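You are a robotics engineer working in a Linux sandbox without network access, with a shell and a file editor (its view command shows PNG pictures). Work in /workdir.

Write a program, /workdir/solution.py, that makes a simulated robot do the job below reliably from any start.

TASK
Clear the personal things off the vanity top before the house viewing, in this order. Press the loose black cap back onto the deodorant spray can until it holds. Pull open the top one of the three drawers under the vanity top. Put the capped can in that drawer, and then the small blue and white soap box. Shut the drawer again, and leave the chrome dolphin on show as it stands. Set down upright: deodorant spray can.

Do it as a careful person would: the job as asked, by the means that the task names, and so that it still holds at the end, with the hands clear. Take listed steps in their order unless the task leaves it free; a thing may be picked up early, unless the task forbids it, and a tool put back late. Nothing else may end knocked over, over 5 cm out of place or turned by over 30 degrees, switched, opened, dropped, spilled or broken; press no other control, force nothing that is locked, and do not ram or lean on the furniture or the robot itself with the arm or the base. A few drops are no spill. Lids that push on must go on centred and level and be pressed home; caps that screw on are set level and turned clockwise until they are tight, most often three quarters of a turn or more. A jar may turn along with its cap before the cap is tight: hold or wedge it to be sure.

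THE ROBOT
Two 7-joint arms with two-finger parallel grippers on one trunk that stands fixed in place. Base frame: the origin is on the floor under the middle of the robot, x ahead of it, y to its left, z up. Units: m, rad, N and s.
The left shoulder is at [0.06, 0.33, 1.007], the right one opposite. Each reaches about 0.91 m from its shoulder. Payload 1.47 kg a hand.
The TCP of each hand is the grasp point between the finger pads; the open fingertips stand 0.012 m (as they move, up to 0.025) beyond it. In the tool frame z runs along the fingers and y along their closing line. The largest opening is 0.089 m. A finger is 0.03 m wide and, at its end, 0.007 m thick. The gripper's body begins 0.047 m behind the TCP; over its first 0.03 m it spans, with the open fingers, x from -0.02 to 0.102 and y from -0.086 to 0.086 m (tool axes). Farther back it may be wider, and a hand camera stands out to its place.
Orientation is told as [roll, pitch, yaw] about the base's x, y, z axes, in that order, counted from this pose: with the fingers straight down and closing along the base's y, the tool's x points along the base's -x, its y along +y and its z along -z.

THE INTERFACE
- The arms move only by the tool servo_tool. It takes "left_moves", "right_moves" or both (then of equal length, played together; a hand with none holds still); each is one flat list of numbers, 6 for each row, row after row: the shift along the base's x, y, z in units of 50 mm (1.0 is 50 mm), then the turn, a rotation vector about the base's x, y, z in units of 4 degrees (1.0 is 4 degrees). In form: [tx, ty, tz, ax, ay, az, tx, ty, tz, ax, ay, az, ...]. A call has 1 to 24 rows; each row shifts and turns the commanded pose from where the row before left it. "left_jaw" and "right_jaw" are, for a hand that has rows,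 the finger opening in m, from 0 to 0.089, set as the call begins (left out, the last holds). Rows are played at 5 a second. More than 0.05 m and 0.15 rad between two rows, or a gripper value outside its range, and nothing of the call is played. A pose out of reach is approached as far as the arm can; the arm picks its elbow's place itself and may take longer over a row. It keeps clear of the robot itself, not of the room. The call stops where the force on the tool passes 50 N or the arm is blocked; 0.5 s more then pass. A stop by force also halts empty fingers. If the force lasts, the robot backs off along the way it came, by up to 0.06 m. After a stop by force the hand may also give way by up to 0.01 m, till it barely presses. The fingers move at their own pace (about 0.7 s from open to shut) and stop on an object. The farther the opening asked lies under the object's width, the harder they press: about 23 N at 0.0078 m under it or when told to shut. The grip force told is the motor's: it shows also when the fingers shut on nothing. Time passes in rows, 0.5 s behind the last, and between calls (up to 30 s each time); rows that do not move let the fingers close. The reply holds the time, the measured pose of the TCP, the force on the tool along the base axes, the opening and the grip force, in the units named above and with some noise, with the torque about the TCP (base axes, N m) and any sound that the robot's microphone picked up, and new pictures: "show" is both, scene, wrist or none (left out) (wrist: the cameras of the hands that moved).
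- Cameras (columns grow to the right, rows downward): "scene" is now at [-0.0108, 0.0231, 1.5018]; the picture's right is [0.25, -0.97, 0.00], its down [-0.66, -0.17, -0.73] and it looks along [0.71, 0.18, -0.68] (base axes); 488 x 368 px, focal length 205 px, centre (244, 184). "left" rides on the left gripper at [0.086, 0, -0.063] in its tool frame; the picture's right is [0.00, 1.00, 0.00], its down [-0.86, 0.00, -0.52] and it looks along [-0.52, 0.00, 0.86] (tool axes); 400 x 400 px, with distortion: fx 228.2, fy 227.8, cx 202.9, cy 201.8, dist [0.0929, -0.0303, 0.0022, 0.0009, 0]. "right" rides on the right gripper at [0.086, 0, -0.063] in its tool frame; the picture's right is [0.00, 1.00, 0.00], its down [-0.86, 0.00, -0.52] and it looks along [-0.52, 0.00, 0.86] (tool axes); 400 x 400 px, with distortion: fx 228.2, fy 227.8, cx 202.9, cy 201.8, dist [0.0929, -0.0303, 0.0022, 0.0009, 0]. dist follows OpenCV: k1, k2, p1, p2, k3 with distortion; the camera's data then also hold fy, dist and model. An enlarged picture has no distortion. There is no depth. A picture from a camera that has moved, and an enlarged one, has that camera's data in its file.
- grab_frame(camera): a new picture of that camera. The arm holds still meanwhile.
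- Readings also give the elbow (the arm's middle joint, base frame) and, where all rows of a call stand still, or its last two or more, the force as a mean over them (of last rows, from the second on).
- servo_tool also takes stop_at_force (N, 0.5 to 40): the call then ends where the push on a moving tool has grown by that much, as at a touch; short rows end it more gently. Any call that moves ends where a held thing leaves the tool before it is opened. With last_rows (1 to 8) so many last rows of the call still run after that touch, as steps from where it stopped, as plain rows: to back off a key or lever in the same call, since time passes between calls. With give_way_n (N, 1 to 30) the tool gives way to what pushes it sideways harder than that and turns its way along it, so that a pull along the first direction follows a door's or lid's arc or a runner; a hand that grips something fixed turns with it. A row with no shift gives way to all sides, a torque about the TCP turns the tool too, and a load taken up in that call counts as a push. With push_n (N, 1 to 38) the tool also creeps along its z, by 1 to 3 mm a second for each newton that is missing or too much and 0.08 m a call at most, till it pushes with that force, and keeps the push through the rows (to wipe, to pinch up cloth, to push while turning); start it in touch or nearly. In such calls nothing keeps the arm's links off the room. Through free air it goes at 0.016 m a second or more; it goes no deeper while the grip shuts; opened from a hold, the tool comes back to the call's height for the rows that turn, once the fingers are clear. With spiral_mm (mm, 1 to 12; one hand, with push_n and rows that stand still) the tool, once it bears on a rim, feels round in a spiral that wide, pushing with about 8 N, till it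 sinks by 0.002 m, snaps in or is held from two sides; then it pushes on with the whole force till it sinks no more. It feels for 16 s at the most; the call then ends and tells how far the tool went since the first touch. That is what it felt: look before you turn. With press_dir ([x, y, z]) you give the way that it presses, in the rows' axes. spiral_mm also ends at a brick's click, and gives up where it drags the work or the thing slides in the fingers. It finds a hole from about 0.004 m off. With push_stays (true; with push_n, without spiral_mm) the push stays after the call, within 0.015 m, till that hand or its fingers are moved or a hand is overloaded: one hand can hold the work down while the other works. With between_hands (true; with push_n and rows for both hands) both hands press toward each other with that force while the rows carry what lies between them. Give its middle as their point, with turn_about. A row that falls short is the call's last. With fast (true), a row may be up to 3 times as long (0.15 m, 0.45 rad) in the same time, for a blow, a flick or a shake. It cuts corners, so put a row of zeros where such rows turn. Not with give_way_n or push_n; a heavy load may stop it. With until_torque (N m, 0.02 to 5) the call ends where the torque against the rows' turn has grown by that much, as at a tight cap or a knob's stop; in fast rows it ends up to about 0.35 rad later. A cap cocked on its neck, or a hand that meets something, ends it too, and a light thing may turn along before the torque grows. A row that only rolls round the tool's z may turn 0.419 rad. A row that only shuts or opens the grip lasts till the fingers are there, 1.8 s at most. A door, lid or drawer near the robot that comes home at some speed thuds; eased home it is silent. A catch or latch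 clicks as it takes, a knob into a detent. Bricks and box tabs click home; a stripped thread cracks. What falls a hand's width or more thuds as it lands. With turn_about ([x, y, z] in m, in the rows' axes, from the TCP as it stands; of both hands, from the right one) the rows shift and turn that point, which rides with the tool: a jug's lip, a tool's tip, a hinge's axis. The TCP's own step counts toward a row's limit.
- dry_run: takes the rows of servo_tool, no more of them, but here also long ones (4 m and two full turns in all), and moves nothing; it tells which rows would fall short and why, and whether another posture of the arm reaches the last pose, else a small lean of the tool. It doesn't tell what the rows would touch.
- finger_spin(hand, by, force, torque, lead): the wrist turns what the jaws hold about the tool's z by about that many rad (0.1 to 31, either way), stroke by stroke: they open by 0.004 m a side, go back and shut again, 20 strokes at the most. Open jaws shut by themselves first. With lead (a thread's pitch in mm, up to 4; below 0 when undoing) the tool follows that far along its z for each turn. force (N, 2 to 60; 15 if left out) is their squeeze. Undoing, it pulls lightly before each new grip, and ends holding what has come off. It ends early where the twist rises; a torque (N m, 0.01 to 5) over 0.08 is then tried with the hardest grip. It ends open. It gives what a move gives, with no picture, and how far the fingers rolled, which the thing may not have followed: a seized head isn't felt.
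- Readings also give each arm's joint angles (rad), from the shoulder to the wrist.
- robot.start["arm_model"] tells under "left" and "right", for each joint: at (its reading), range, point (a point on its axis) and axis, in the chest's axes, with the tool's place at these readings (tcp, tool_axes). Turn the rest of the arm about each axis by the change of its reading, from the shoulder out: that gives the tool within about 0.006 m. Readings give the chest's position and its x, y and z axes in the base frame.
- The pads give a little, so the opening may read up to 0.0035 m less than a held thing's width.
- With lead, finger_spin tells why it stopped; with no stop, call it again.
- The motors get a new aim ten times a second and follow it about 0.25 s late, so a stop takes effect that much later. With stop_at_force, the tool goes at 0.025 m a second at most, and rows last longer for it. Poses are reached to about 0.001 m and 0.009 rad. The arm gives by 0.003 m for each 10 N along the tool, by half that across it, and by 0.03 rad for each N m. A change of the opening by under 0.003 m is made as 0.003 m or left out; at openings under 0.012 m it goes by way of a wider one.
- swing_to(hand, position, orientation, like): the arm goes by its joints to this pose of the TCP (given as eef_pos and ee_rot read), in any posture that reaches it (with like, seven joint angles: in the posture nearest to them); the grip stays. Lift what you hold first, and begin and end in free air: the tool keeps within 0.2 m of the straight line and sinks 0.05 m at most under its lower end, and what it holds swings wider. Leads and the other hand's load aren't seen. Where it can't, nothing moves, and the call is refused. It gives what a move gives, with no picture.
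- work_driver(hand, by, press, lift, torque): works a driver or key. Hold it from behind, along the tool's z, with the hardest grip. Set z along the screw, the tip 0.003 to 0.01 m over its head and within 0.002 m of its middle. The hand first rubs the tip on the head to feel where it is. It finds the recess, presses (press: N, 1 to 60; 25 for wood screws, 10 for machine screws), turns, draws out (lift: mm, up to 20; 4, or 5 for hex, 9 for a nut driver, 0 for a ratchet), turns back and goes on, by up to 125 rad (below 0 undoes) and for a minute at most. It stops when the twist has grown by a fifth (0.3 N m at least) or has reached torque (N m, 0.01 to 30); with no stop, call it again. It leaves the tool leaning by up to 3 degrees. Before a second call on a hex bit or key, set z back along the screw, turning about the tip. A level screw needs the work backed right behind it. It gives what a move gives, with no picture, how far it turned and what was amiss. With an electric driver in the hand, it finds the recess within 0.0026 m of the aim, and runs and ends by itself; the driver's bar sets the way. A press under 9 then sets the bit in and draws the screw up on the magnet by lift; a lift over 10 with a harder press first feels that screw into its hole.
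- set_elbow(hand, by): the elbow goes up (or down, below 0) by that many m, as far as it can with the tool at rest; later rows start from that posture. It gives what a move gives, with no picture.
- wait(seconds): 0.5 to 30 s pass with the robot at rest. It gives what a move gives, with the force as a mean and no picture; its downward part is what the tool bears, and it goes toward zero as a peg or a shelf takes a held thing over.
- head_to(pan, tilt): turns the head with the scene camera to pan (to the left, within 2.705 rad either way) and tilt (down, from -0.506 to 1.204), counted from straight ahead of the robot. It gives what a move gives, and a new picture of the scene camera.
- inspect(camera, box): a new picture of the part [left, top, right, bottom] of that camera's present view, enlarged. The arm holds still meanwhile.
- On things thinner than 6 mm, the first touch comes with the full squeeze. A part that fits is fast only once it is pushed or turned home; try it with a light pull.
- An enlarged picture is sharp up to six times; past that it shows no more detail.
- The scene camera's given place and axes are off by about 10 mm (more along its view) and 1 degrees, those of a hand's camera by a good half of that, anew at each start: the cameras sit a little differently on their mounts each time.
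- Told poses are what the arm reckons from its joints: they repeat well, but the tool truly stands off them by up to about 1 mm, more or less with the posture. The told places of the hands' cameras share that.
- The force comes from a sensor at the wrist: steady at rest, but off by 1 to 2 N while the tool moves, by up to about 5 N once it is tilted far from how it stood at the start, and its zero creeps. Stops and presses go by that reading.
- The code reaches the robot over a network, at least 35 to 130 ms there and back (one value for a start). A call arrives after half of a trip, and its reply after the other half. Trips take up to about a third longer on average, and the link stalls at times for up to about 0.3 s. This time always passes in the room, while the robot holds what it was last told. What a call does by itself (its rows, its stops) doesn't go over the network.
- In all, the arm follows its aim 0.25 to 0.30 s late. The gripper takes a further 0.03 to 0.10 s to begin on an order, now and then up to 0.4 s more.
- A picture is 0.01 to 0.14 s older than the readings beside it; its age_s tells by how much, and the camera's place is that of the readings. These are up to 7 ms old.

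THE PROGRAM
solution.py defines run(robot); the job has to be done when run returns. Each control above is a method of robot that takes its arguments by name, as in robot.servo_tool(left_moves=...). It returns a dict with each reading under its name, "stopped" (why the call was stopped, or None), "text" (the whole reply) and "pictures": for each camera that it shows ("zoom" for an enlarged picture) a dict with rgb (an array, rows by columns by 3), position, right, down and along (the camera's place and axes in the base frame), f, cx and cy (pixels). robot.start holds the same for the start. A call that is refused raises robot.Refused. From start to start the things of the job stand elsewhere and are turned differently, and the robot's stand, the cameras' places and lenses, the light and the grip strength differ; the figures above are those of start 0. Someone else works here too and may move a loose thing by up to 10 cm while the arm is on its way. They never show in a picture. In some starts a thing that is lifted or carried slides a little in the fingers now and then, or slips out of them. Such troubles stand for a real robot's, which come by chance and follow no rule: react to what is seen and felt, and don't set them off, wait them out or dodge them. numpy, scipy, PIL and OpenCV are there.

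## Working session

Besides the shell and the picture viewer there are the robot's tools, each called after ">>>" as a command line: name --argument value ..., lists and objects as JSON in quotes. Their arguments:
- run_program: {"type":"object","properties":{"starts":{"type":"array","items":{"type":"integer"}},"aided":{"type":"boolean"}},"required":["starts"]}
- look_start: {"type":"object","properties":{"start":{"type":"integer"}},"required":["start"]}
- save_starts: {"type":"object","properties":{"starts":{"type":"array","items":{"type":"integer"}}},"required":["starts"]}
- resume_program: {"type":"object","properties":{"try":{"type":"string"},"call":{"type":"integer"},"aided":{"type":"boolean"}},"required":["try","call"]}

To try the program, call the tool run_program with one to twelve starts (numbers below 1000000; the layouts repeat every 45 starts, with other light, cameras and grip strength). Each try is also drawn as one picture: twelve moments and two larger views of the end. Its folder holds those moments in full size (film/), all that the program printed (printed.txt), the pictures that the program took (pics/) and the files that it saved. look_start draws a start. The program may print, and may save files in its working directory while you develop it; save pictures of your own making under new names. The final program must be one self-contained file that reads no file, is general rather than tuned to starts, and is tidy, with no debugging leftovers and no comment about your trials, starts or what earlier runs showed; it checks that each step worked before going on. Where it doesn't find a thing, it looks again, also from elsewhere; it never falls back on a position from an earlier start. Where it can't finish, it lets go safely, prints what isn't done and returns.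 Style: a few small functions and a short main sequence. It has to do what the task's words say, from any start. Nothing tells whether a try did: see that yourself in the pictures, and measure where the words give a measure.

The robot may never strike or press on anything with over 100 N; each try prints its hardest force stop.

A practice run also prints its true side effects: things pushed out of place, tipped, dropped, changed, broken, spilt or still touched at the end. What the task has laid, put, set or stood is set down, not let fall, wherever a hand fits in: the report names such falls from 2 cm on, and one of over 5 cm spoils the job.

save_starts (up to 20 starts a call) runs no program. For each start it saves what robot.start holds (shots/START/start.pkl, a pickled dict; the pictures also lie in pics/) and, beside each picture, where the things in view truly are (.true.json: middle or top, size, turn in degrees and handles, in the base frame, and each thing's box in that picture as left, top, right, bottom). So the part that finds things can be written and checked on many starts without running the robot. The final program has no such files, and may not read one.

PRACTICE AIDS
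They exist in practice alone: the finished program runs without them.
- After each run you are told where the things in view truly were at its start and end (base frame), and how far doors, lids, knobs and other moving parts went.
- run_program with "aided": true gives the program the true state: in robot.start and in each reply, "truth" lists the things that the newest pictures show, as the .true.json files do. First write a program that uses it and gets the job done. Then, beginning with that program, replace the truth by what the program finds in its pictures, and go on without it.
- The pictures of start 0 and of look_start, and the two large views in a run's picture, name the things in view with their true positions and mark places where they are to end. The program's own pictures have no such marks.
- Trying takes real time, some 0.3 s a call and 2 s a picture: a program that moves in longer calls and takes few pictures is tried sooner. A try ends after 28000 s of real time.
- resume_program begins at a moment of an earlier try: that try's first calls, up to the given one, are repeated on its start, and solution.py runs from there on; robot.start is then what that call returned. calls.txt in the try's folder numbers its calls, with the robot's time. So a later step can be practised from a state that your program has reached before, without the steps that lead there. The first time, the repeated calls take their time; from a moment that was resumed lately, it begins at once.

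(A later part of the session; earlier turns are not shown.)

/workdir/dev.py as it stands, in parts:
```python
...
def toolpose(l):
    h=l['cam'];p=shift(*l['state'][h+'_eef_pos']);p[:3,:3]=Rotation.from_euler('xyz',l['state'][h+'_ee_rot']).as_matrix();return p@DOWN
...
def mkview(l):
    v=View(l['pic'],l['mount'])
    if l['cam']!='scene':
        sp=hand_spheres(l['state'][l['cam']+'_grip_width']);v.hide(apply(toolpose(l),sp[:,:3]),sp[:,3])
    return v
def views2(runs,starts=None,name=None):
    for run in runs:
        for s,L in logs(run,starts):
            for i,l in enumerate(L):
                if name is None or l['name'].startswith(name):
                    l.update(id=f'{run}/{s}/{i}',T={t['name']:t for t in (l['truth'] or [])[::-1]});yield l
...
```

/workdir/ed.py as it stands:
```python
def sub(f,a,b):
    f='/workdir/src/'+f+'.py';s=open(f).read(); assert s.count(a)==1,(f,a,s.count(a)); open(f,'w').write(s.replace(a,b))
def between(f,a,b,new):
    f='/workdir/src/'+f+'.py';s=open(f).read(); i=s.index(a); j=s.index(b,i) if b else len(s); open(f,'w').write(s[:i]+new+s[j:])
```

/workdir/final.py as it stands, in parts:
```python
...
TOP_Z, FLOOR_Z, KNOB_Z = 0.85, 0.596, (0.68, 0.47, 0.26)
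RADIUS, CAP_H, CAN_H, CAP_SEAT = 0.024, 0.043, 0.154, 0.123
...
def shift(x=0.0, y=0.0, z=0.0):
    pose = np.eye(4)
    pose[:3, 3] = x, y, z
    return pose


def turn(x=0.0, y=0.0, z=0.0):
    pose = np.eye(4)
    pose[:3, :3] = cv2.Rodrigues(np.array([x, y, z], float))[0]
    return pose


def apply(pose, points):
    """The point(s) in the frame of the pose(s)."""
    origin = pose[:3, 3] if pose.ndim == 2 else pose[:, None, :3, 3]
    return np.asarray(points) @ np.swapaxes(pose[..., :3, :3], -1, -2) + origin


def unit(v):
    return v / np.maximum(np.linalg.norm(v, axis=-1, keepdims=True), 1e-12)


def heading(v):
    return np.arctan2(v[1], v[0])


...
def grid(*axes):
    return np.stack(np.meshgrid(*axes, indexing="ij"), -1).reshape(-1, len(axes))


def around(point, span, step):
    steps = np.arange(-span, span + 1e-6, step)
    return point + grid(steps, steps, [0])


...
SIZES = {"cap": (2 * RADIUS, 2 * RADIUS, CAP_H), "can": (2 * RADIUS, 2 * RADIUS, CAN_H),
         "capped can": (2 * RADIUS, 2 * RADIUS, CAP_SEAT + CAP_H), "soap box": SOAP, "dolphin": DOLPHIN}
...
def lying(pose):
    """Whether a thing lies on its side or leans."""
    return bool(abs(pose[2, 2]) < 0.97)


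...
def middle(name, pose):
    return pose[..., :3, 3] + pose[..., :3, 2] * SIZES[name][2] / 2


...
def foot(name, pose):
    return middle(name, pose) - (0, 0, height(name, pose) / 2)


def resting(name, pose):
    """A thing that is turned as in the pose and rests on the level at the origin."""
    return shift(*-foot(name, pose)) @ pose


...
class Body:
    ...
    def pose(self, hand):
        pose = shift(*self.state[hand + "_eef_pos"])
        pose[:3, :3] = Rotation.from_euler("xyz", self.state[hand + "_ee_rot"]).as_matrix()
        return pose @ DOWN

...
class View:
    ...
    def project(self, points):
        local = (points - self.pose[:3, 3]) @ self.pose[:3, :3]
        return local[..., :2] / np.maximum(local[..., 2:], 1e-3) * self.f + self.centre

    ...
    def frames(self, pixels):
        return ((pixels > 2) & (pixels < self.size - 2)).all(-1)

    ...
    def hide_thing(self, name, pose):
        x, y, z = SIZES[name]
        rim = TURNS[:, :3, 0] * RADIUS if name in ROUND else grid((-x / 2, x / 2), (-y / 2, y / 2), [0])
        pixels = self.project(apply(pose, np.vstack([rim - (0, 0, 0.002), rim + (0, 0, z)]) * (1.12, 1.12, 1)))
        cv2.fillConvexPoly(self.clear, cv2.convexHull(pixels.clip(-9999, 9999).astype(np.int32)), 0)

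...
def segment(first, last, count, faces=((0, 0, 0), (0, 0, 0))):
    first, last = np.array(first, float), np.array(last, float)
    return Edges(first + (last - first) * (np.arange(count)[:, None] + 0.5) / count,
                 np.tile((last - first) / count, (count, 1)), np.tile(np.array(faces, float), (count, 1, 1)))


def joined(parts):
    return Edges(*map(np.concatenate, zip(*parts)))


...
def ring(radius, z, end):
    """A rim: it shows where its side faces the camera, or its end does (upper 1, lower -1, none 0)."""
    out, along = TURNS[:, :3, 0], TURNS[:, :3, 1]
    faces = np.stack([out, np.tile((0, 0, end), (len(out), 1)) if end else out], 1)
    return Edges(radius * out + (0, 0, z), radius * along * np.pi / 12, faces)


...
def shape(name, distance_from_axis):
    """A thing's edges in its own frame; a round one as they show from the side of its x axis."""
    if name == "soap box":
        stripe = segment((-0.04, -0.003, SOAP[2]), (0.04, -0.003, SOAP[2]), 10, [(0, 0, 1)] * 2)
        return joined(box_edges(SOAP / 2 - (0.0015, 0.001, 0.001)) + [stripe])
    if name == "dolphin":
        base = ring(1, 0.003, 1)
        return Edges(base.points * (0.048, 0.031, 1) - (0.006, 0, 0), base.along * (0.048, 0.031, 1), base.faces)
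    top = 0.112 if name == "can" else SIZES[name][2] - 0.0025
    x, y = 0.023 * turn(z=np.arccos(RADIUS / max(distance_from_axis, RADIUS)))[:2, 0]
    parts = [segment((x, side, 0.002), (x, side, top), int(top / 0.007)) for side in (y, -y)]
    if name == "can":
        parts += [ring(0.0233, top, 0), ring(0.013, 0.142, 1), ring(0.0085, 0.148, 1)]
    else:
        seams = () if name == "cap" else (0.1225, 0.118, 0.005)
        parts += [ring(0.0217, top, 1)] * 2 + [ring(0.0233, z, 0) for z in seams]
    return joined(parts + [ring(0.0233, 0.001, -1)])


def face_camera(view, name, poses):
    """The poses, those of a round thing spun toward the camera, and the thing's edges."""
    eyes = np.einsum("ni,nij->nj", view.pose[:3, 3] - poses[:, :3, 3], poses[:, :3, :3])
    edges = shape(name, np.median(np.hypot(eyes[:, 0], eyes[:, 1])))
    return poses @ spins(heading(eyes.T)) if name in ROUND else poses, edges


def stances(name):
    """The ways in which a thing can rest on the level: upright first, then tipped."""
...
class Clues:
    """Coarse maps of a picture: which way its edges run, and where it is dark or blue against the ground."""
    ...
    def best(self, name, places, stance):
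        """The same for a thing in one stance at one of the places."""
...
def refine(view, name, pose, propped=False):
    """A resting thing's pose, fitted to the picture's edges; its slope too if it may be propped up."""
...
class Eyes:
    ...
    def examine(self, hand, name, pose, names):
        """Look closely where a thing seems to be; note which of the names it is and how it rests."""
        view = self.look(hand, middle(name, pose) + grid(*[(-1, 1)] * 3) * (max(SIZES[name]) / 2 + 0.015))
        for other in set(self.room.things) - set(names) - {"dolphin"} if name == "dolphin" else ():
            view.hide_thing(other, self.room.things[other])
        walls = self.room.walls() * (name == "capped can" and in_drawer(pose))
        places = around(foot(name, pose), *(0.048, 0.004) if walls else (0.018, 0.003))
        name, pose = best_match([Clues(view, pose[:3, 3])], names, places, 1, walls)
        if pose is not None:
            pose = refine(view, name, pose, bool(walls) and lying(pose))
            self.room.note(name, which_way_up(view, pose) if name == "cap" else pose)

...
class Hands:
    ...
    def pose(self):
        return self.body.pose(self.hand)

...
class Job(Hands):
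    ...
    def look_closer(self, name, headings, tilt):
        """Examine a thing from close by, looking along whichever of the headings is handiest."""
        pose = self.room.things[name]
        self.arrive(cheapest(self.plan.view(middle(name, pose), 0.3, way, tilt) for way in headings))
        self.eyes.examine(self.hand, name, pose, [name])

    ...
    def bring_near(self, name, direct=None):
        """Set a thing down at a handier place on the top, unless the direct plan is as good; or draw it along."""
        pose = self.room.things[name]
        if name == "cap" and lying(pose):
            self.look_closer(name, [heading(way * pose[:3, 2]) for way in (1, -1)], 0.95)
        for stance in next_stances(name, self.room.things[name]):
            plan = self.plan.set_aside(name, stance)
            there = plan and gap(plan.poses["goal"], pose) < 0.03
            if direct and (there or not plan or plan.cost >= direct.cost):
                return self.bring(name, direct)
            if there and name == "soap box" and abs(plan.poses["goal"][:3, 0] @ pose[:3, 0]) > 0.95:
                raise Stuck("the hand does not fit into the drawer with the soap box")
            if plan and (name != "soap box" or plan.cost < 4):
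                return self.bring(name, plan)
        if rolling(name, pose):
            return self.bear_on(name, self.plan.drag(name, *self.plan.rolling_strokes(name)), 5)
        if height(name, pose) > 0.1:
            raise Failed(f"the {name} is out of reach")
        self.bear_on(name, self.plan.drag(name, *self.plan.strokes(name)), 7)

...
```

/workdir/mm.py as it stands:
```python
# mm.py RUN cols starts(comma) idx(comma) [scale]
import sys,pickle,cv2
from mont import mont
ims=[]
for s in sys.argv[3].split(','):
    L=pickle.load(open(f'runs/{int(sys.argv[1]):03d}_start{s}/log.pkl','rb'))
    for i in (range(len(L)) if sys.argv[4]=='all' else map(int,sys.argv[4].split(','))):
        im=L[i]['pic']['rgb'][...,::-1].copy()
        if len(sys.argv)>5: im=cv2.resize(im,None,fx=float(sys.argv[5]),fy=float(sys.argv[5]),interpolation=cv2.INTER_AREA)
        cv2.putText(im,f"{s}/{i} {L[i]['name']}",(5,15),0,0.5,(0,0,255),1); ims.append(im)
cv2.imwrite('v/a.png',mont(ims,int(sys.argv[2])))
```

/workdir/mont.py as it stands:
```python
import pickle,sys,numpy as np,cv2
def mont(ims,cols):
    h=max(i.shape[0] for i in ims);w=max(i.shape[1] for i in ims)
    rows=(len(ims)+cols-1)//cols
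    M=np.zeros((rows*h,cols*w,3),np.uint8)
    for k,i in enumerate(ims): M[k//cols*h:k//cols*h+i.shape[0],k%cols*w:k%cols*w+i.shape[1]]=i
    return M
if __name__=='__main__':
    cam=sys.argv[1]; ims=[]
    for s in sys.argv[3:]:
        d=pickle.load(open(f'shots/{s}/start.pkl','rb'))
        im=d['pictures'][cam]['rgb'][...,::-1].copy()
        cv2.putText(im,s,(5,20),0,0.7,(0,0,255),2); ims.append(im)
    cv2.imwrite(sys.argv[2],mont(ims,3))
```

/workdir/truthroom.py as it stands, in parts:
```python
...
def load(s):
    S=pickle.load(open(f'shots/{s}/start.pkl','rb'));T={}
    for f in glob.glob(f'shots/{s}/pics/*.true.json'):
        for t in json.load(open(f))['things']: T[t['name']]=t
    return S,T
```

>>> run_program --starts '[1,5,9,12,36,37,38,39,41,43,46,91]' --aided true

```text
start 1: the program ran to its end; ended at 128 s after 72 calls; force stops 0; side effects: none; picture: runs/038_start1/film.png
truly, at the start (base frame, m): deodorant can middle [0.66, -0.103, 0.927], turned 171.0 degrees; vanity top drawer middle [0.793, 0.06, 0.638], slid to 0.0 (shut 0.0, open 0.293); soap box middle [0.792, 0.146, 0.867], turned -139.0 degrees; window basin hot tap middle [0.405, -0.878, 0.919], turned to 0.0 degrees (shut 0.0, open 90.0)
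truly, at the end (base frame, m): deodorant can middle [0.66, -0.103, 0.927], turned 171.0 degrees; vanity top drawer middle [0.793, 0.06, 0.638], slid to 0.0 (shut 0.0, open 0.293); soap box middle [0.792, 0.146, 0.867], turned -139.0 degrees; lid middle [0.78, -0.15, 0.871], turned 180.0 degrees; chrome dolphin middle [0.871, -0.22, 0.918], turned 180.0 degrees
truly, parts that move: vanity top drawer slides from 0 (shut) to 293 (open) mm: 0 at the start, 0 to 0 on the way, 0 at the end; window basin hot tap turns from 0 (shut) to 90 (open) degrees: 0 at the start, 0 to 0 on the way, 0 at the end
 trouble 29.4 #9 no way to reach it was found
real trouble no way to reach it was found
[ 0.03 -0.16  0.93] 0 171.0
 t 127.5 pics 22 real 265

start 5: the program ran to its end; ended at 175 s after 97 calls; force stops 0; side effects: deodorant tipped; deodorant was dropped, not set down; deodorant can was let fall 9 cm into its place; picture: runs/038_start5/film.png
truly, at the start (base frame, m): deodorant can middle [0.631, -0.075, 0.927], turned -88.0 degrees; vanity top drawer middle [0.693, 0.01, 0.638], slid to 0.0 (shut 0.0, open 0.293); soap box middle [0.644, 0.142, 0.867], turned 110.0 degrees
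truly, at the end (base frame, m): deodorant can middle [0.674, 0.06, 0.874], turned -94.0 degrees; vanity top drawer middle [0.693, 0.01, 0.638], slid to 0.0 (shut 0.0, open 0.293); soap box middle [0.644, 0.142, 0.867], turned 110.0 degrees; lid middle [0.68, -0.2, 0.871], turned 180.0 degrees; chrome dolphin middle [0.771, -0.285, 0.918], turned 180.0 degrees
truly, parts that move: vanity top drawer slides from 0 (shut) to 293 (open) mm: 0 at the start, 0 to 0 on the way, 0 at the end; side basin cold tap turns from 0 (shut) to 90 (open) degrees: 0 at the start, 0 to 0 on the way, 0 at the end; side basin hot tap turns from 0 (shut) to 90 (open) degrees: 0 at the start, 0 to 0 on the way, 0 at the end
[0.14 0.05 0.87] 90 -94.0
 t 174.4 pics 25 real 308

start 9: the program ran to its end; ended at 126 s after 70 calls; force stops 0; side effects: none; picture: runs/038_start9/film.png
truly, at the start (base frame, m): deodorant can middle [0.564, -0.279, 0.927], turned -17.0 degrees; vanity top drawer middle [0.693, 0.01, 0.638], slid to 0.0 (shut 0.0, open 0.293); soap box middle [0.685, 0.013, 0.867], turned 97.0 degrees
truly, at the end (base frame, m): deodorant can middle [0.564, -0.279, 0.927], turned -17.0 degrees; vanity top drawer middle [0.693, 0.01, 0.638], slid to 0.0 (shut 0.0, open 0.293); soap box middle [0.685, 0.013, 0.867], turned 97.0 degrees; chrome dolphin middle [0.771, -0.429, 0.918], turned 180.0 degrees; lid middle [0.68, -0.2, 0.871], turned 180.0 degrees
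truly, parts that move: vanity top drawer slides from 0 (shut) to 293 (open) mm: 0 at the start, 0 to 0 on the way, 0 at the end; window basin hot tap turns from 0 (shut) to 90 (open) degrees: 0 at the start, 0 to 0 on the way, 0 at the end; side basin cold tap turns from 0 (shut) to 90 (open) degrees: 0 at the start, 0 to 0 on the way, 0 at the end
 trouble 31.0 #9 no way to reach it was found
real trouble no way to reach it was found
[ 0.03 -0.29  0.93] 0 -17.0
 t 126.0 pics 22 real 262

start 12: the program ran to its end; ended at 175 s after 98 calls; force stops 0; side effects: deodorant can was let fall 4 cm into its place; picture: runs/038_start12/film.png
truly, at the start (base frame, m): deodorant can middle [0.799, 0.049, 0.927], turned 42.0 degrees; vanity top drawer middle [0.693, 0.06, 0.638], slid to 0.0 (shut 0.0, open 0.293); soap box middle [0.829, 0.163, 0.867], turned 179.0 degrees; lid middle [0.68, -0.15, 0.871], turned 180.0 degrees
truly, at the end (base frame, m): deodorant can middle [0.757, 0.125, 0.927], turned 53.0 degrees; vanity top drawer middle [0.693, 0.06, 0.638], slid to 0.0 (shut 0.0, open 0.293); soap box middle [0.831, 0.164, 0.867], turned 179.0 degrees; lid middle [0.68, -0.15, 0.871], turned 180.0 degrees; chrome dolphin middle [0.771, -0.255, 0.918], turned -180.0 degrees
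truly, parts that move: vanity top drawer slides from 0 (shut) to 293 (open) mm: 0 at the start, 0 to 0 on the way, 0 at the end; window basin hot tap turns from 0 (shut) to 90 (open) degrees: 0 at the start, 0 to 0 on the way, 0 at the end; side basin cold tap turns from 0 (shut) to 90 (open) degrees: 0 at the start, 0 to 0 on the way, 0 at the end; side basin hot tap turns from 0 (shut) to 90 (open) degrees: 0 at the start, 0 to 0 on the way, 0 at the end
[0.22 0.06 0.93] 0 53.0
 t 174.6 pics 25 real 299

start 36: the program ran to its end; ended at 176 s after 98 calls; force stops 0; side effects: none; picture: runs/038_start36/film.png
truly, at the start (base frame, m): deodorant can middle [0.741, -0.003, 0.927], turned 16.0 degrees; vanity top drawer middle [0.743, 0.06, 0.638], slid to 0.0 (shut 0.0, open 0.293); soap box middle [0.616, 0.237, 0.867], turned -78.0 degrees
truly, at the end (base frame, m): deodorant can middle [0.765, 0.208, 0.927], turned 22.0 degrees; vanity top drawer middle [0.743, 0.06, 0.638], slid to 0.0 (shut 0.0, open 0.293); soap box middle [0.616, 0.237, 0.867], turned -78.0 degrees; lid middle [0.73, -0.15, 0.871], turned 180.0 degrees
truly, parts that move: vanity top drawer slides from 0 (shut) to 293 (open) mm: 0 at the start, 0 to 0 on the way, 0 at the end; side basin cold tap turns from 0 (shut) to 90 (open) degrees: 0 at the start, 0 to 0 on the way, 0 at the end; side basin hot tap turns from 0 (shut) to 90 (open) degrees: 0 at the start, 0 to 0 on the way, 0 at the end
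[0.18 0.15 0.93] 0 22.0
 t 176.3 pics 25 real 307

start 37: the program ran to its end; ended at 133 s after 70 calls; force stops 0; side effects: none; picture: runs/038_start37/film.png
truly, at the start (base frame, m): deodorant can middle [0.777, -0.045, 0.927], turned -67.0 degrees; vanity top drawer middle [0.793, 0.06, 0.638], slid to 0.0 (shut 0.0, open 0.293); soap box middle [0.858, 0.051, 0.867], turned 35.0 degrees
truly, at the end (base frame, m): deodorant can middle [0.777, -0.045, 0.927], turned -67.0 degrees; vanity top drawer middle [0.793, 0.06, 0.638], slid to 0.0 (shut 0.0, open 0.293); soap box middle [0.858, 0.051, 0.867], turned 35.0 degrees; lid middle [0.78, -0.15, 0.871], turned 180.0 degrees; chrome dolphin middle [0.778, -0.32, 0.918], turned 180.0 degrees
truly, parts that move: vanity top drawer slides from 0 (shut) to 293 (open) mm: 0 at the start, 0 to 0 on the way, 0 at the end; window basin hot tap turns from 0 (shut) to 90 (open) degrees: 0 at the start, 0 to 0 on the way, 0 at the end
 trouble 34.9 #9 no way to reach it was found
real trouble no way to reach it was found
[ 0.15 -0.1   0.93] 0 -67.0
 t 133.3 pics 22 real 268

start 38: the program ran to its end; ended at 189 s after 103 calls; force stops 0; side effects: deodorant tipped; deodorant was dropped, not set down; deodorant can was let fall 6 cm into its place; picture: runs/038_start38/film.png
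truly, at the start (base frame, m): deodorant can middle [0.624, -0.158, 0.927], turned -43.0 degrees; vanity top drawer middle [0.743, 0.01, 0.638], slid to 0.0 (shut 0.0, open 0.293); soap box middle [0.665, 0.14, 0.867], turned -103.0 degrees
truly, at the end (base frame, m): deodorant can middle [0.769, 0.119, 0.874], turned 33.0 degrees; vanity top drawer middle [0.743, 0.01, 0.638], slid to 0.0 (shut 0.0, open 0.293); soap box middle [0.665, 0.14, 0.867], turned -103.0 degrees; lid middle [0.73, -0.2, 0.871], turned 180.0 degrees
truly, parts that move: vanity top drawer slides from 0 (shut) to 293 (open) mm: 0 at the start, 0 to 0 on the way, 0 at the end; side basin cold tap turns from 0 (shut) to 90 (open) degrees: 0 at the start, 0 to 0 on the way, 0 at the end
[0.19 0.11 0.87] 90 33.0
 t 188.4 pics 25 real 311

start 39: the program ran to its end; ended at 153 s after 87 calls; force stops 0; side effects: none; picture: runs/038_start39/film.png
truly, at the start (base frame, m): deodorant can middle [0.782, -0.16, 0.927], turned 13.0 degrees; vanity top drawer middle [0.693, 0.06, 0.638], slid to 0.0 (shut 0.0, open 0.293); soap box middle [0.678, 0.238, 0.867], turned -19.0 degrees; window basin hot tap middle [0.305, -0.878, 0.919], turned to 0.0 degrees (shut 0.0, open 90.0)
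truly, at the end (base frame, m): deodorant can middle [0.735, 0.077, 0.927], turned 25.0 degrees; vanity top drawer middle [0.693, 0.06, 0.638], slid to 0.0 (shut 0.0, open 0.293); soap box middle [0.678, 0.238, 0.867], turned -19.0 degrees; lid middle [0.68, -0.15, 0.871], turned 180.0 degrees; chrome dolphin middle [0.717, -0.32, 0.918], turned 180.0 degrees
truly, parts that move: vanity top drawer slides from 0 (shut) to 293 (open) mm: 0 at the start, 0 to 0 on the way, 0 at the end; window basin hot tap turns from 0 (shut) to 90 (open) degrees: 0 at the start, 0 to 0 on the way, 0 at the end; side basin cold tap turns from 0 (shut) to 90 (open) degrees: 0 at the start, 0 to 0 on the way, 0 at the end
[0.2  0.02 0.93] 0 25.0
 t 152.7 pics 25 real 299

start 41: the program ran to its end; ended at 127 s after 71 calls; force stops 0; side effects: none; picture: runs/038_start41/film.png
truly, at the start (base frame, m): deodorant can middle [0.697, 0.017, 0.927], turned 71.0 degrees; vanity top drawer middle [0.743, 0.06, 0.638], slid to 0.0 (shut 0.0, open 0.293); soap box middle [0.722, 0.155, 0.867], turned 25.0 degrees
truly, at the end (base frame, m): deodorant can middle [0.697, 0.017, 0.927], turned 71.0 degrees; vanity top drawer middle [0.743, 0.06, 0.638], slid to 0.0 (shut 0.0, open 0.293); soap box middle [0.722, 0.155, 0.867], turned 25.0 degrees; lid middle [0.73, -0.15, 0.871], turned 180.0 degrees
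truly, parts that move: vanity top drawer slides from 0 (shut) to 293 (open) mm: 0 at the start, 0 to 0 on the way, 0 at the end
 trouble 31.7 #9 no way to reach it was found
real trouble no way to reach it was found
[ 0.12 -0.04  0.93] 0 71.0
 t 126.9 pics 22 real 259

start 43: the program ran to its end; ended at 185 s after 96 calls; force stops 0; side effects: deodorant tipped; deodorant was dropped, not set down; deodorant can was let fall 4 cm into its place; picture: runs/038_start43/film.png
truly, at the start (base frame, m): deodorant can middle [0.763, 0.058, 0.927], turned -17.0 degrees; vanity top drawer middle [0.793, 0.06, 0.638], slid to 0.0 (shut 0.0, open 0.293); soap box middle [0.85, 0.237, 0.867], turned -28.0 degrees
truly, at the end (base frame, m): deodorant can middle [0.763, 0.141, 0.874], turned -137.0 degrees; vanity top drawer middle [0.793, 0.06, 0.638], slid to 0.0 (shut 0.0, open 0.293); soap box middle [0.85, 0.237, 0.867], turned -28.0 degrees; lid middle [0.78, -0.15, 0.871], turned 180.0 degrees; chrome dolphin middle [0.871, -0.29, 0.918], turned 180.0 degrees
truly, parts that move: vanity top drawer slides from 0 (shut) to 293 (open) mm: 0 at the start, 0 to 0 on the way, 0 at the end; window basin hot tap turns from 0 (shut) to 90 (open) degrees: 0 at the start, 0 to 0 on the way, 0 at the end; side basin cold tap turns from 0 (shut) to 90 (open) degrees: 0 at the start, 0 to 0 on the way, 0 at the end
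[0.13 0.08 0.87] 90 -137.0
 t 184.8 pics 25 real 312

start 46: the program ran to its end; ended at 135 s after 73 calls; force stops 0; side effects: none; picture: runs/038_start46/film.png
truly, at the start (base frame, m): deodorant can middle [0.66, -0.103, 0.927], turned 171.0 degrees; vanity top drawer middle [0.793, 0.06, 0.638], slid to 0.0 (shut 0.0, open 0.293); soap box middle [0.792, 0.146, 0.867], turned -139.0 degrees
truly, at the end (base frame, m): deodorant can middle [0.66, -0.103, 0.927], turned 171.0 degrees; vanity top drawer middle [0.793, 0.06, 0.638], slid to 0.0 (shut 0.0, open 0.293); soap box middle [0.792, 0.146, 0.867], turned -139.0 degrees; lid middle [0.78, -0.15, 0.871], turned 180.0 degrees; chrome dolphin middle [0.871, -0.22, 0.918], turned -180.0 degrees
truly, parts that move: vanity top drawer slides from 0 (shut) to 293 (open) mm: 0 at the start, 0 to 0 on the way, 0 at the end
 trouble 32.6 #9 no way to reach it was found
real trouble no way to reach it was found
[ 0.03 -0.16  0.93] 0 171.0
 t 134.8 pics 22 real 272

start 91: the program ran to its end; ended at 171 s after 93 calls; force stops 0; side effects: none; picture: runs/038_start91/film.png
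truly, at the start (base frame, m): deodorant can middle [0.66, -0.103, 0.927], turned 171.0 degrees; vanity top drawer middle [0.793, 0.06, 0.638], slid to 0.0 (shut 0.0, open 0.293); soap box middle [0.792, 0.146, 0.867], turned -139.0 degrees
truly, at the end (base frame, m): deodorant can middle [0.849, 0.02, 0.927], turned 169.0 degrees; vanity top drawer middle [0.793, 0.06, 0.638], slid to 0.0 (shut 0.0, open 0.293); soap box middle [0.792, 0.146, 0.867], turned -139.0 degrees; lid middle [0.78, -0.15, 0.871], turned 180.0 degrees; chrome dolphin middle [0.871, -0.22, 0.918], turned -180.0 degrees
truly, parts that move: vanity top drawer slides from 0 (shut) to 293 (open) mm: 0 at the start, 0 to 0 on the way, 0 at the end; window basin hot tap turns from 0 (shut) to 90 (open) degrees: 0 at the start, 0 to 0 on the way, 0 at the end; side basin cold tap turns from 0 (shut) to 90 (open) degrees: 0 at the start, 0 to 0 on the way, 0 at the end
[ 0.22 -0.04  0.93] 0 169.0
 t 171.1 pics 25 real 309
```

```bash
cd /workdir; export OMP_NUM_THREADS=1 OPENBLAS_NUM_THREADS=1; python mm.py 38 6 5,38,43 15,18,21,22,23,24 0.66
```

```text
(no output)
```

View /workdir/v/a.png

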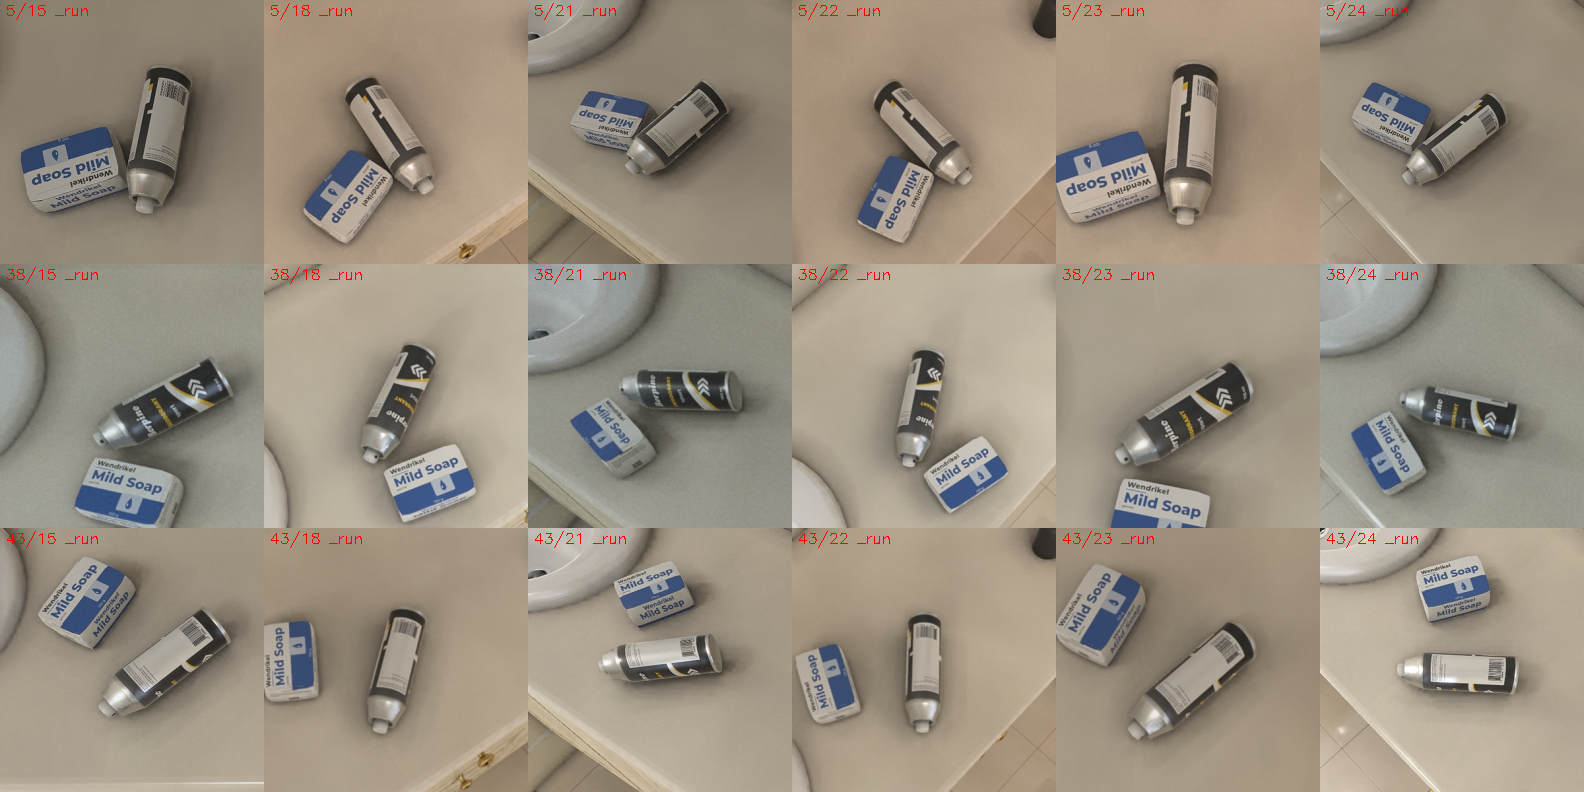

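```bash
cd /workdir; export OMP_NUM_THREADS=1 OPENBLAS_NUM_THREADS=1; cat > ev10.py <<'E'
# bare can model variants: lying and upright
import dev
from dev import *
def data():
    f='/tmp/bare.pkl'
    if os.path.exists(f): return pickle.load(open(f,'rb'))
    D=[]
    for run,st in((38,[5,38,43]),(37,[200]),(37,[201,203,204,205,206,207]),(36,None)):
        for l in views2([run],st):
            c=l['T'].get('deodorant can');i=int(l['id'].split('/')[-1])
            if not c or l['cam']=='scene' or l['vanity'] is None: continue
            v=mkview(l)
            if not v.frames(v.project(np.array(c['centre']))): continue
            if c['tilt']==90 and l['id'].startswith(('38','37/200')) and not l['name'].startswith(('examine soap','examine cap','examine dol')) or c['tilt']==0 and i<14 and l['name'] in('examine can','survey_top','track can'): D.append(l)
    pickle.dump(D,open(f,'wb'));return D
D=data()
def test(tag):
    R=[]
    for l in D:
        c=l['T']['deodorant can'];v=mkview(l);p=np.array(c['centre'])
        if l['load']: v.hide_thing(l['load'][0],toolpose(l)@np.linalg.inv(l['load'][1]))
        C=Clues(v,p);pl=around(np.r_[p[:2],TOP_Z],.045,.003)
        st=stances('can')[c['tilt']>45]
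        s,P=C.best('can',pl,st);e=np.linalg.norm(middle('can',P)-p)*1e3
        s2=C.best('capped can',pl[::2],stances('capped can')[c['tilt']>45])[0]
        s3=C.best('can',around(foot('can',P@shift(z=.117)@turn(y=np.pi)),.003,.003),resting('can',P@turn(y=np.pi))[None])[0] if c['tilt']>45 else 0
        R.append((l['id'],l['name'],c['tilt'],s,e,s2,s3))
    print(tag,'lying',' '.join(f"{r[0][3:]}:{r[3]:.2f}/{r[6]:.2f}"+'!'*int(r[4]>12)+'C'*int(r[5]>r[3]) for r in R if r[2]>45))
    for n in('examine can','survey_top','track can'):
        U=np.array([r[3:6] for r in R if r[2]<45 and r[1]==n]);print('   up',n,len(U),'score min/med',U[:,0].min().round(2),np.median(U[:,0]).round(2),'err max',U[:,1].max().round(1),'margin to capped',(U[:,0]-U[:,2]).min().round(2))
if __name__=='__main__': test('base')
E
time python ev10.py
```

```text
base lying 5/14:0.67/0.59 5/15:0.68/0.60 5/16:0.66/0.58 5/17:0.65/0.57 5/18:0.68/0.59 5/19:0.59/0.54! 5/20:0.70/0.67! 5/21:0.72/0.72! 5/22:0.68/0.59 5/23:0.68/0.60 5/24:0.67/0.70! 38/14:0.62/0.62! 38/15:0.70/0.68 38/16:0.50/0.45 38/17:0.51/0.44 38/18:0.56/0.48 38/19:0.51/0.47 38/20:0.56/0.48 38/21:0.62/0.55 38/22:0.59/0.49 38/23:0.56/0.53 38/24:0.63/0.62! 43/14:0.65/0.65! 43/15:0.68/0.69! 43/16:0.62/0.53 43/17:0.61/0.53 43/18:0.65/0.57 43/20:0.56/0.51 43/21:0.60/0.53 43/22:0.67/0.58 43/23:0.68/0.64 43/24:0.71/0.68 200/14:0.51/0.35 200/16:0.60/0.56 200/22:0.55/0.54! 200/27:0.68/0.62 200/33:0.59/0.55 200/39:0.56/0.56! 200/44:0.69/0.61 200/45:0.72/0.62 200/49:0.66/0.63 200/50:0.69/0.64! 200/51:0.67/0.54! 200/53:0.65/0.59 200/54:0.66/0.59 200/58:0.68/0.69! 200/59:0.67/0.70! 200/60:0.70/0.68
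   up examine can 22 score min/med 0.64 0.72 err max 4.5 margin to capped 0.41
   up survey_top 33 score min/med 0.47 0.73 err max 4.5 margin to capped 0.36
   up track can 28 score min/med 0.59 0.78 err max 3.2 margin to capped 0.39
real	3m2.401s
user	2m38.583s
sys	0m6.770s
```

```bash
cd /workdir; export OMP_NUM_THREADS=1 OPENBLAS_NUM_THREADS=1; cat > /tmp/a.py <<'E'
import sys; sys.path.insert(0,'/workdir')
from ev10 import *
ims=[]
for l in D:
    if l['id'] in('38/43/24','38/5/23','37/200/60','38/38/24'):
        c=l['T']['deodorant can'];v=mkview(l);p=np.array(c['centre']);C=Clues(v,p)
        s,P=C.best('can',around(np.r_[p[:2],TOP_Z],.006,.003),stances('can')[1]);P=refine(v,'can',P)
        # rectify: plane through axis, facing the camera
        sp,_=face_camera(v,'can',P[None]);sp=sp[0]
        zs=np.arange(-.02,.175,.000125);ys=np.arange(-.035,.035,.000125)
        pts=apply(sp,grid([0.003],ys,zs));px=v.project(pts).reshape(len(ys),len(zs),2).astype(np.float32)-.5
        im=cv2.remap(l['pic']['rgb'][...,::-1].copy(),px[...,0],px[...,1],cv2.INTER_CUBIC)
        for z in np.arange(0,.161,.01): x=int((z+.02)/.000125);cv2.line(im,(x,0),(x,40),(0,0,255));cv2.putText(im,f'{z*1e3:.0f}',(x,55),0,.5,(0,0,255))
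        for y in np.arange(-.03,.031,.005): x=int((y+.035)/.000125);cv2.line(im,(1480,x),(1560,x),(0,0,255))
        ims.append(im[60:-60]if 0 else im)
cv2.imwrite('v/a.png',cv2.resize(np.vstack(ims),None,fx=.7,fy=.7,interpolation=cv2.INTER_AREA))
E
python /tmp/a.py
```

```text
(no output)
```

View /workdir/v/a.png

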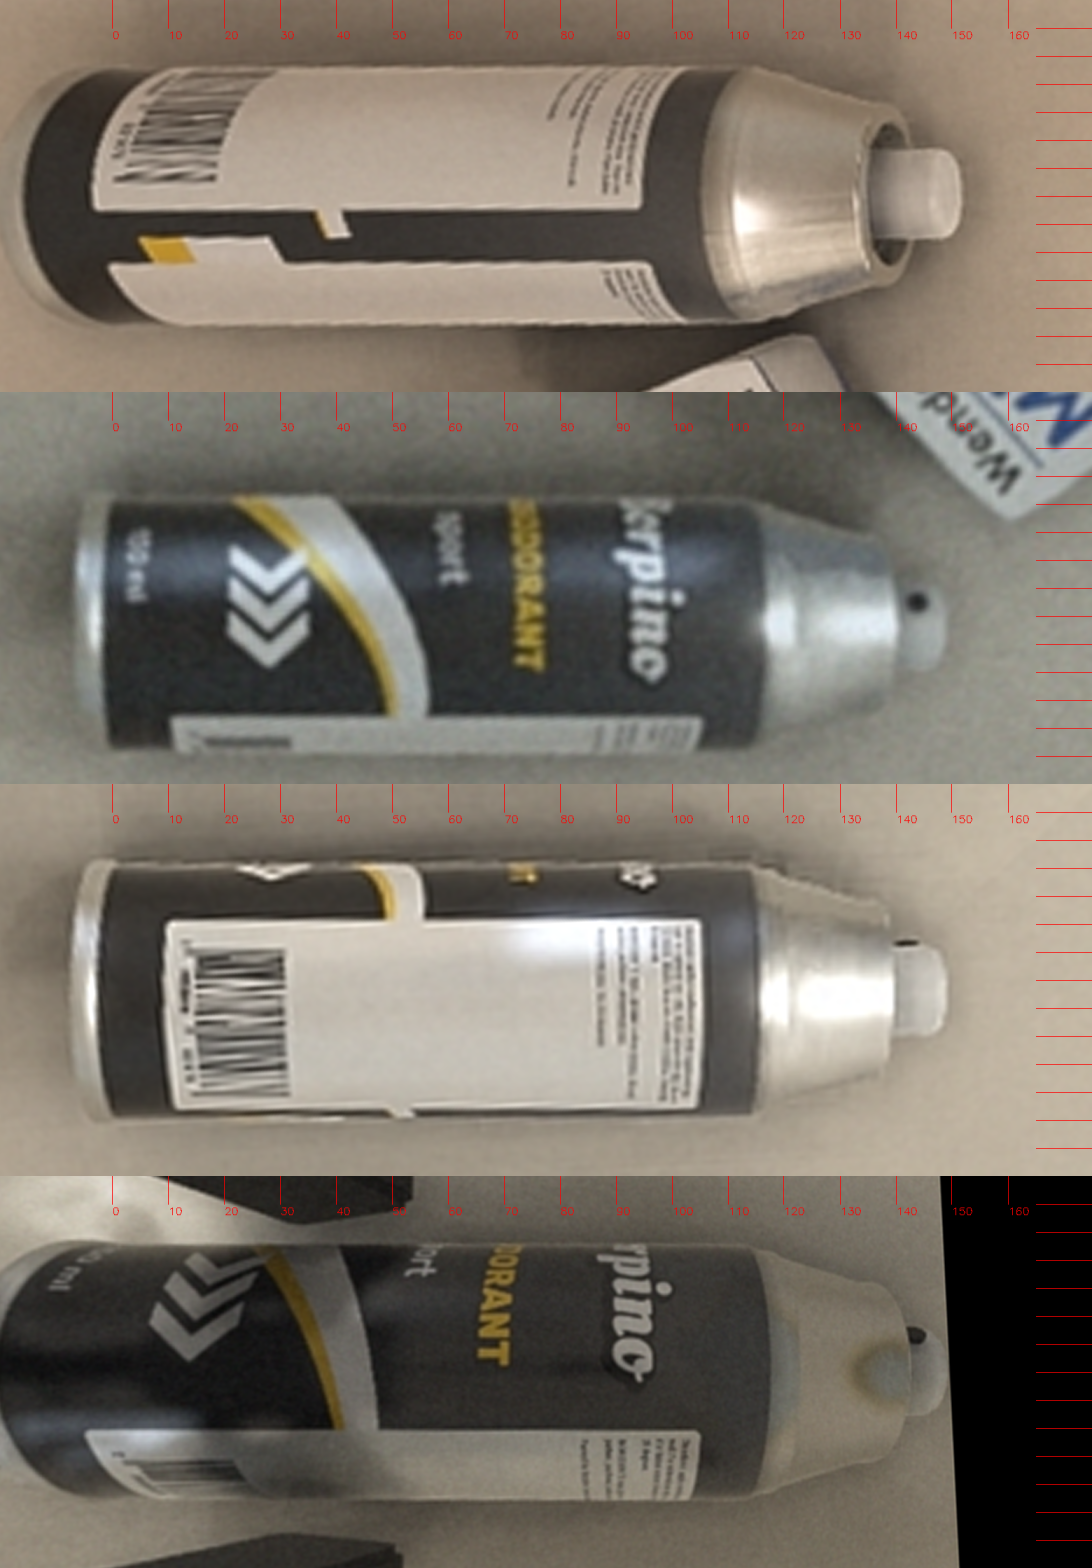

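```bash
cd /workdir; export OMP_NUM_THREADS=1 OPENBLAS_NUM_THREADS=1; cat > ev11.py <<'E'
import dev
from ev10 import *
base=dev.shape;basecol=dev.Clues.colours
def mk(cone=True,seam=True,noz=.153,r=.0155,nn=5):
    def shape(name,d):
        if name!='can': return base(name,d)
        x,y=turn(z=np.arccos(RADIUS/max(d,RADIUS)))[:2,0]
        parts=[segment((.023*x,.023*s,.002),(.023*x,.023*s,.118),16) for s in(y,-y)]
        if cone: parts+=[segment((.022*x,.022*s,.121),(.0165*x,.0165*s,.14),nn) for s in(y,-y)]
        parts+=[ring(.0233,.118,0),ring(r,.142,1),ring(.008,noz,1),ring(.0233,.001,-1)]+[ring(.0233,.005,0)]*seam
        return joined(parts)
    return shape
def fine():
    E=[]
    for l in D:
        c=l['T']['deodorant can']
        if c['tilt']>45 or l['name']!='track can': continue
        v=mkview(l);p=np.array(c['centre'])
        if l['load']: v.hide_thing(l['load'][0],toolpose(l)@np.linalg.inv(l['load'][1]))
        s,P=Clues(v,p).best('can',around(np.r_[p[:2],TOP_Z]+(.001,.002,0),.012,.003),stances('can')[0]);P=refine(v,'can',P)
        e=(middle('can',P)-p)[:2]*1e3;f=unit((p-v.pose[:3,3])[:2]);E.append((e@f,e@(f[1],-f[0])))
    E=np.array(E);print('   fine along/across mean',E.mean(0).round(2),'sd',E.std(0).round(2),'max',abs(E).max(0).round(1))
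if __name__=='__main__':
  for a in sys.argv[1:]:
    dev.shape=base if a=='base' else eval('mk('+a+')')
    if a!='base': test(a)
    fine()
E
(python ev11.py base "" > /tmp/e1.txt 2>&1 &); python ev11.py "cone=False" > /tmp/e2.txt 2>&1; sleep 20; cat /tmp/e1.txt /tmp/e2.txt
```

```text
   fine along/across mean [0.25 0.16] sd [0.92 0.89] max [2.3 2.4]
 lying 5/14:0.73/0.61 5/15:0.73/0.60 5/16:0.70/0.57 5/17:0.69/0.57 5/18:0.74/0.59 5/19:0.54/0.45 5/20:0.71/0.57 5/21:0.76/0.58 5/22:0.75/0.58 5/23:0.73/0.60 5/24:0.75/0.57 38/14:0.63/0.54 38/15:0.70/0.60 38/16:0.59/0.46 38/17:0.59/0.45 38/18:0.64/0.49 38/19:0.50/0.40 38/20:0.62/0.50 38/21:0.70/0.56 38/22:0.64/0.50 38/23:0.63/0.44 38/24:0.60/0.54 43/14:0.71/0.56 43/15:0.73/0.57 43/16:0.68/0.56 43/17:0.64/0.53 43/18:0.70/0.58 43/20:0.59/0.49 43/21:0.65/0.51 43/22:0.71/0.59 43/23:0.72/0.56 43/24:0.69/0.60 200/14:0.58/0.35 200/16:0.61/0.59 200/22:0.57/0.54 200/27:0.63/0.65! 200/33:0.60/0.57 200/39:0.59/0.55 200/44:0.63/0.66! 200/45:0.70/0.64 200/49:0.67/0.61 200/50:0.57/0.56 200/51:0.52/0.48! 200/53:0.69/0.58 200/54:0.71/0.58 200/58:0.64/0.65! 200/59:0.68/0.63 200/60:0.66/0.69!
   up examine can 22 score min/med 0.68 0.72 err max 4.1 margin to capped 0.37
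   up survey_top 33 score min/med 0.53 0.72 err max 4.1 margin to capped 0.36
   up track can 28 score min/med 0.58 0.7 err max 3.0 margin to capped 0.38
   fine along/across mean [-0.15  0.16] sd [1.04 0.82] max [2.3 1.9]
cone=False lying 5/14:0.72/0.63 5/15:0.73/0.63 5/16:0.70/0.60 5/17:0.70/0.60 5/18:0.74/0.62 5/19:0.58/0.50 5/20:0.71/0.61 5/21:0.77/0.63 5/22:0.76/0.61 5/23:0.72/0.62 5/24:0.76/0.61 38/14:0.64/0.57 38/15:0.71/0.63 38/16:0.59/0.48 38/17:0.60/0.47 38/18:0.63/0.51 38/19:0.54/0.42 38/20:0.64/0.51 38/21:0.72/0.59 38/22:0.63/0.51 38/23:0.64/0.46 38/24:0.63/0.56 43/14:0.72/0.61 43/15:0.74/0.62 43/16:0.67/0.58 43/17:0.64/0.55 43/18:0.69/0.60 43/20:0.61/0.52 43/21:0.67/0.53 43/22:0.71/0.60 43/23:0.73/0.59 43/24:0.71/0.63 200/14:0.58/0.40 200/16:0.59/0.60 200/22:0.58/0.58! 200/27:0.63/0.67! 200/33:0.52/0.52 200/39:0.59/0.60! 200/44:0.64/0.66! 200/45:0.71/0.64 200/49:0.67/0.67! 200/50:0.63/0.61 200/51:0.53/0.54 200/53:0.70/0.62 200/54:0.71/0.62 200/58:0.69/0.68! 200/59:0.70/0.67 200/60:0.67/0.70!
   up examine can 22 score min/med 0.69 0.74 err max 4.1 margin to capped 0.4
   up survey_top 33 score min/med 0.53 0.72 err max 4.1 margin to capped 0.36
   up track can 28 score min/med 0.61 0.75 err max 3.2 margin to capped 0.4
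   fine along/across mean [-0.16  0.17] sd [1.06 0.75] max [2.3 1.9]
```

```bash
cd /workdir; export OMP_NUM_THREADS=1 OPENBLAS_NUM_THREADS=1; python - <<'E'
from ed import *
between('f_find','    top = 0.112 if name == "can"','\n\ndef face_camera','''    top = 0.118 if name == "can" else SIZES[name][2] - 0.0025
    sides = [turn(z=way * np.arccos(RADIUS / max(distance_from_axis, RADIUS)))[:2, 0] for way in (1, -1)]
    parts = [segment((*0.023 * side, 0.002), (*0.023 * side, top), int(top / 0.007)) for side in sides]
    if name == "can":
        parts += [segment((*0.022 * side, 0.121), (*0.0165 * side, 0.14), 5) for side in sides]
        parts += [ring(0.0155, 0.142, 1), ring(0.008, 0.153, 1)]
    else:
        parts += [ring(0.0217, top, 1)] * 2
    seams = {"cap": (), "can": (0.005, 0.118), "capped can": (0.005, 0.118, 0.1225)}[name]
    return joined(parts + [ring(0.0233, z, 0) for z in seams] + [ring(0.0233, 0.001, -1)])
''')
sub('f_eyes','''        places = around(foot(name, pose), *(0.048, 0.004) if walls else (0.018, 0.003))
''','''        unsure = walls or name == "can" and lying(pose)
        places = around(foot(name, pose), *(0.048, 0.004) if unsure else (0.018, 0.003))
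''')
sub('g_job','''        if name == "cap" and lying(pose):
            self.look_closer(name, [heading(way * pose[:3, 2]) for way in (1, -1)], 0.95)
''','''        if name in ("cap", "can") and lying(pose):  # to tell its ends apart
            swerve, tilt = (0.0, 0.95) if name == "cap" else (np.pi / 2, 0.6)
            self.look_closer(name, [heading(way * pose[:3, 2]) + swerve for way in (1, -1)], tilt)
''')
E
cat > /tmp/a.py <<'E'
import sys; sys.path.insert(0,'/workdir')
from dev import *
def go(run,s,pairs):
    L=list(views2([run],[s]))
    for a in pairs:
        l=L[a];V=l['vanity'];maps=[]
        for k,ys in enumerate(((-0.58, -0.08), (-0.18, 0.29))):
            corners = apply(V, grid((0, 0.42), ys, (TOP_Z, TOP_Z + 0.04)));maps.append(Clues(mkview(L[a+k]),corners.mean(0)))
        places = apply(V, grid(np.arange(0.012, 0.425, 0.004), np.arange(-0.58, 0.28, 0.004), [TOP_Z]))
        t=time.time()
        F=[(*c.best(n,places,st),n) for c in maps for n in('can','capped can') for st in stances(n)]
        F.sort(key=lambda f:-f[0]);c=L[a+1]['T'].get('deodorant can')
        if c: print(run,s,a,[(n,round(sc,2),int(np.linalg.norm(middle(n,P)-c['centre'])*1e3)) for sc,P,n in F[:3]],f'{time.time()-t:.0f}s',flush=True)
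if sys.argv[1]=='a': go(37,200,[15,21,26,32,38,43,52])
else:
    for s in(5,38,43): go(38,s,[13,16,19])
E
(python /tmp/a.py a > /tmp/e1.txt 2>&1 &); python /tmp/a.py b > /tmp/e2.txt 2>&1; sleep 5; cat /tmp/e1.txt /tmp/e2.txt | sed 's/np.float64//g'
```

```text
37 200 15 [('capped can', (0.45), 265), ('capped can', (0.43), 385), ('can', (0.42), 393)] 26s
37 200 21 [('capped can', (0.41), 318), ('capped can', (0.4), 319), ('can', (0.37), 20)] 22s
37 200 26 [('capped can', (0.51), 37), ('can', (0.48), 36), ('capped can', (0.38), 326)] 23s
37 200 32 [('capped can', (0.45), 265), ('capped can', (0.45), 40), ('can', (0.44), 394)] 24s
37 200 38 [('capped can', (0.41), 318), ('capped can', (0.4), 320), ('capped can', (0.3), 280)] 26s
37 200 43 [('capped can', (0.51), 39), ('can', (0.5), 43), ('capped can', (0.38), 331)] 25s
37 200 52 [('can', (0.58), 33), ('capped can', (0.45), 235), ('capped can', (0.42), 355)] 21s
38 5 13 [('can', (0.49), 33), ('capped can', (0.38), 290), ('can', (0.37), 263)] 22s
38 5 16 [('can', (0.52), 35), ('capped can', (0.52), 306), ('can', (0.45), 11)] 23s
38 5 19 [('capped can', (0.38), 219), ('capped can', (0.35), 220), ('can', (0.35), 51)] 22s
38 38 13 [('can', (0.36), 54), ('capped can', (0.35), 41), ('can', (0.34), 324)] 18s
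38 38 16 [('capped can', (0.46), 364), ('capped can', (0.45), 364), ('can', (0.37), 114)] 26s
38 38 19 [('capped can', (0.37), 277), ('can', (0.36), 48), ('capped can', (0.36), 278)] 27s
38 43 13 [('can', (0.34), 100), ('capped can', (0.34), 314), ('can', (0.33), 295)] 21s
38 43 16 [('capped can', (0.49), 347), ('capped can', (0.47), 348), ('can', (0.47), 9)] 24s
38 43 19 [('can', (0.36), 100), ('capped can', (0.36), 256), ('capped can', (0.35), 256)] 24s
```

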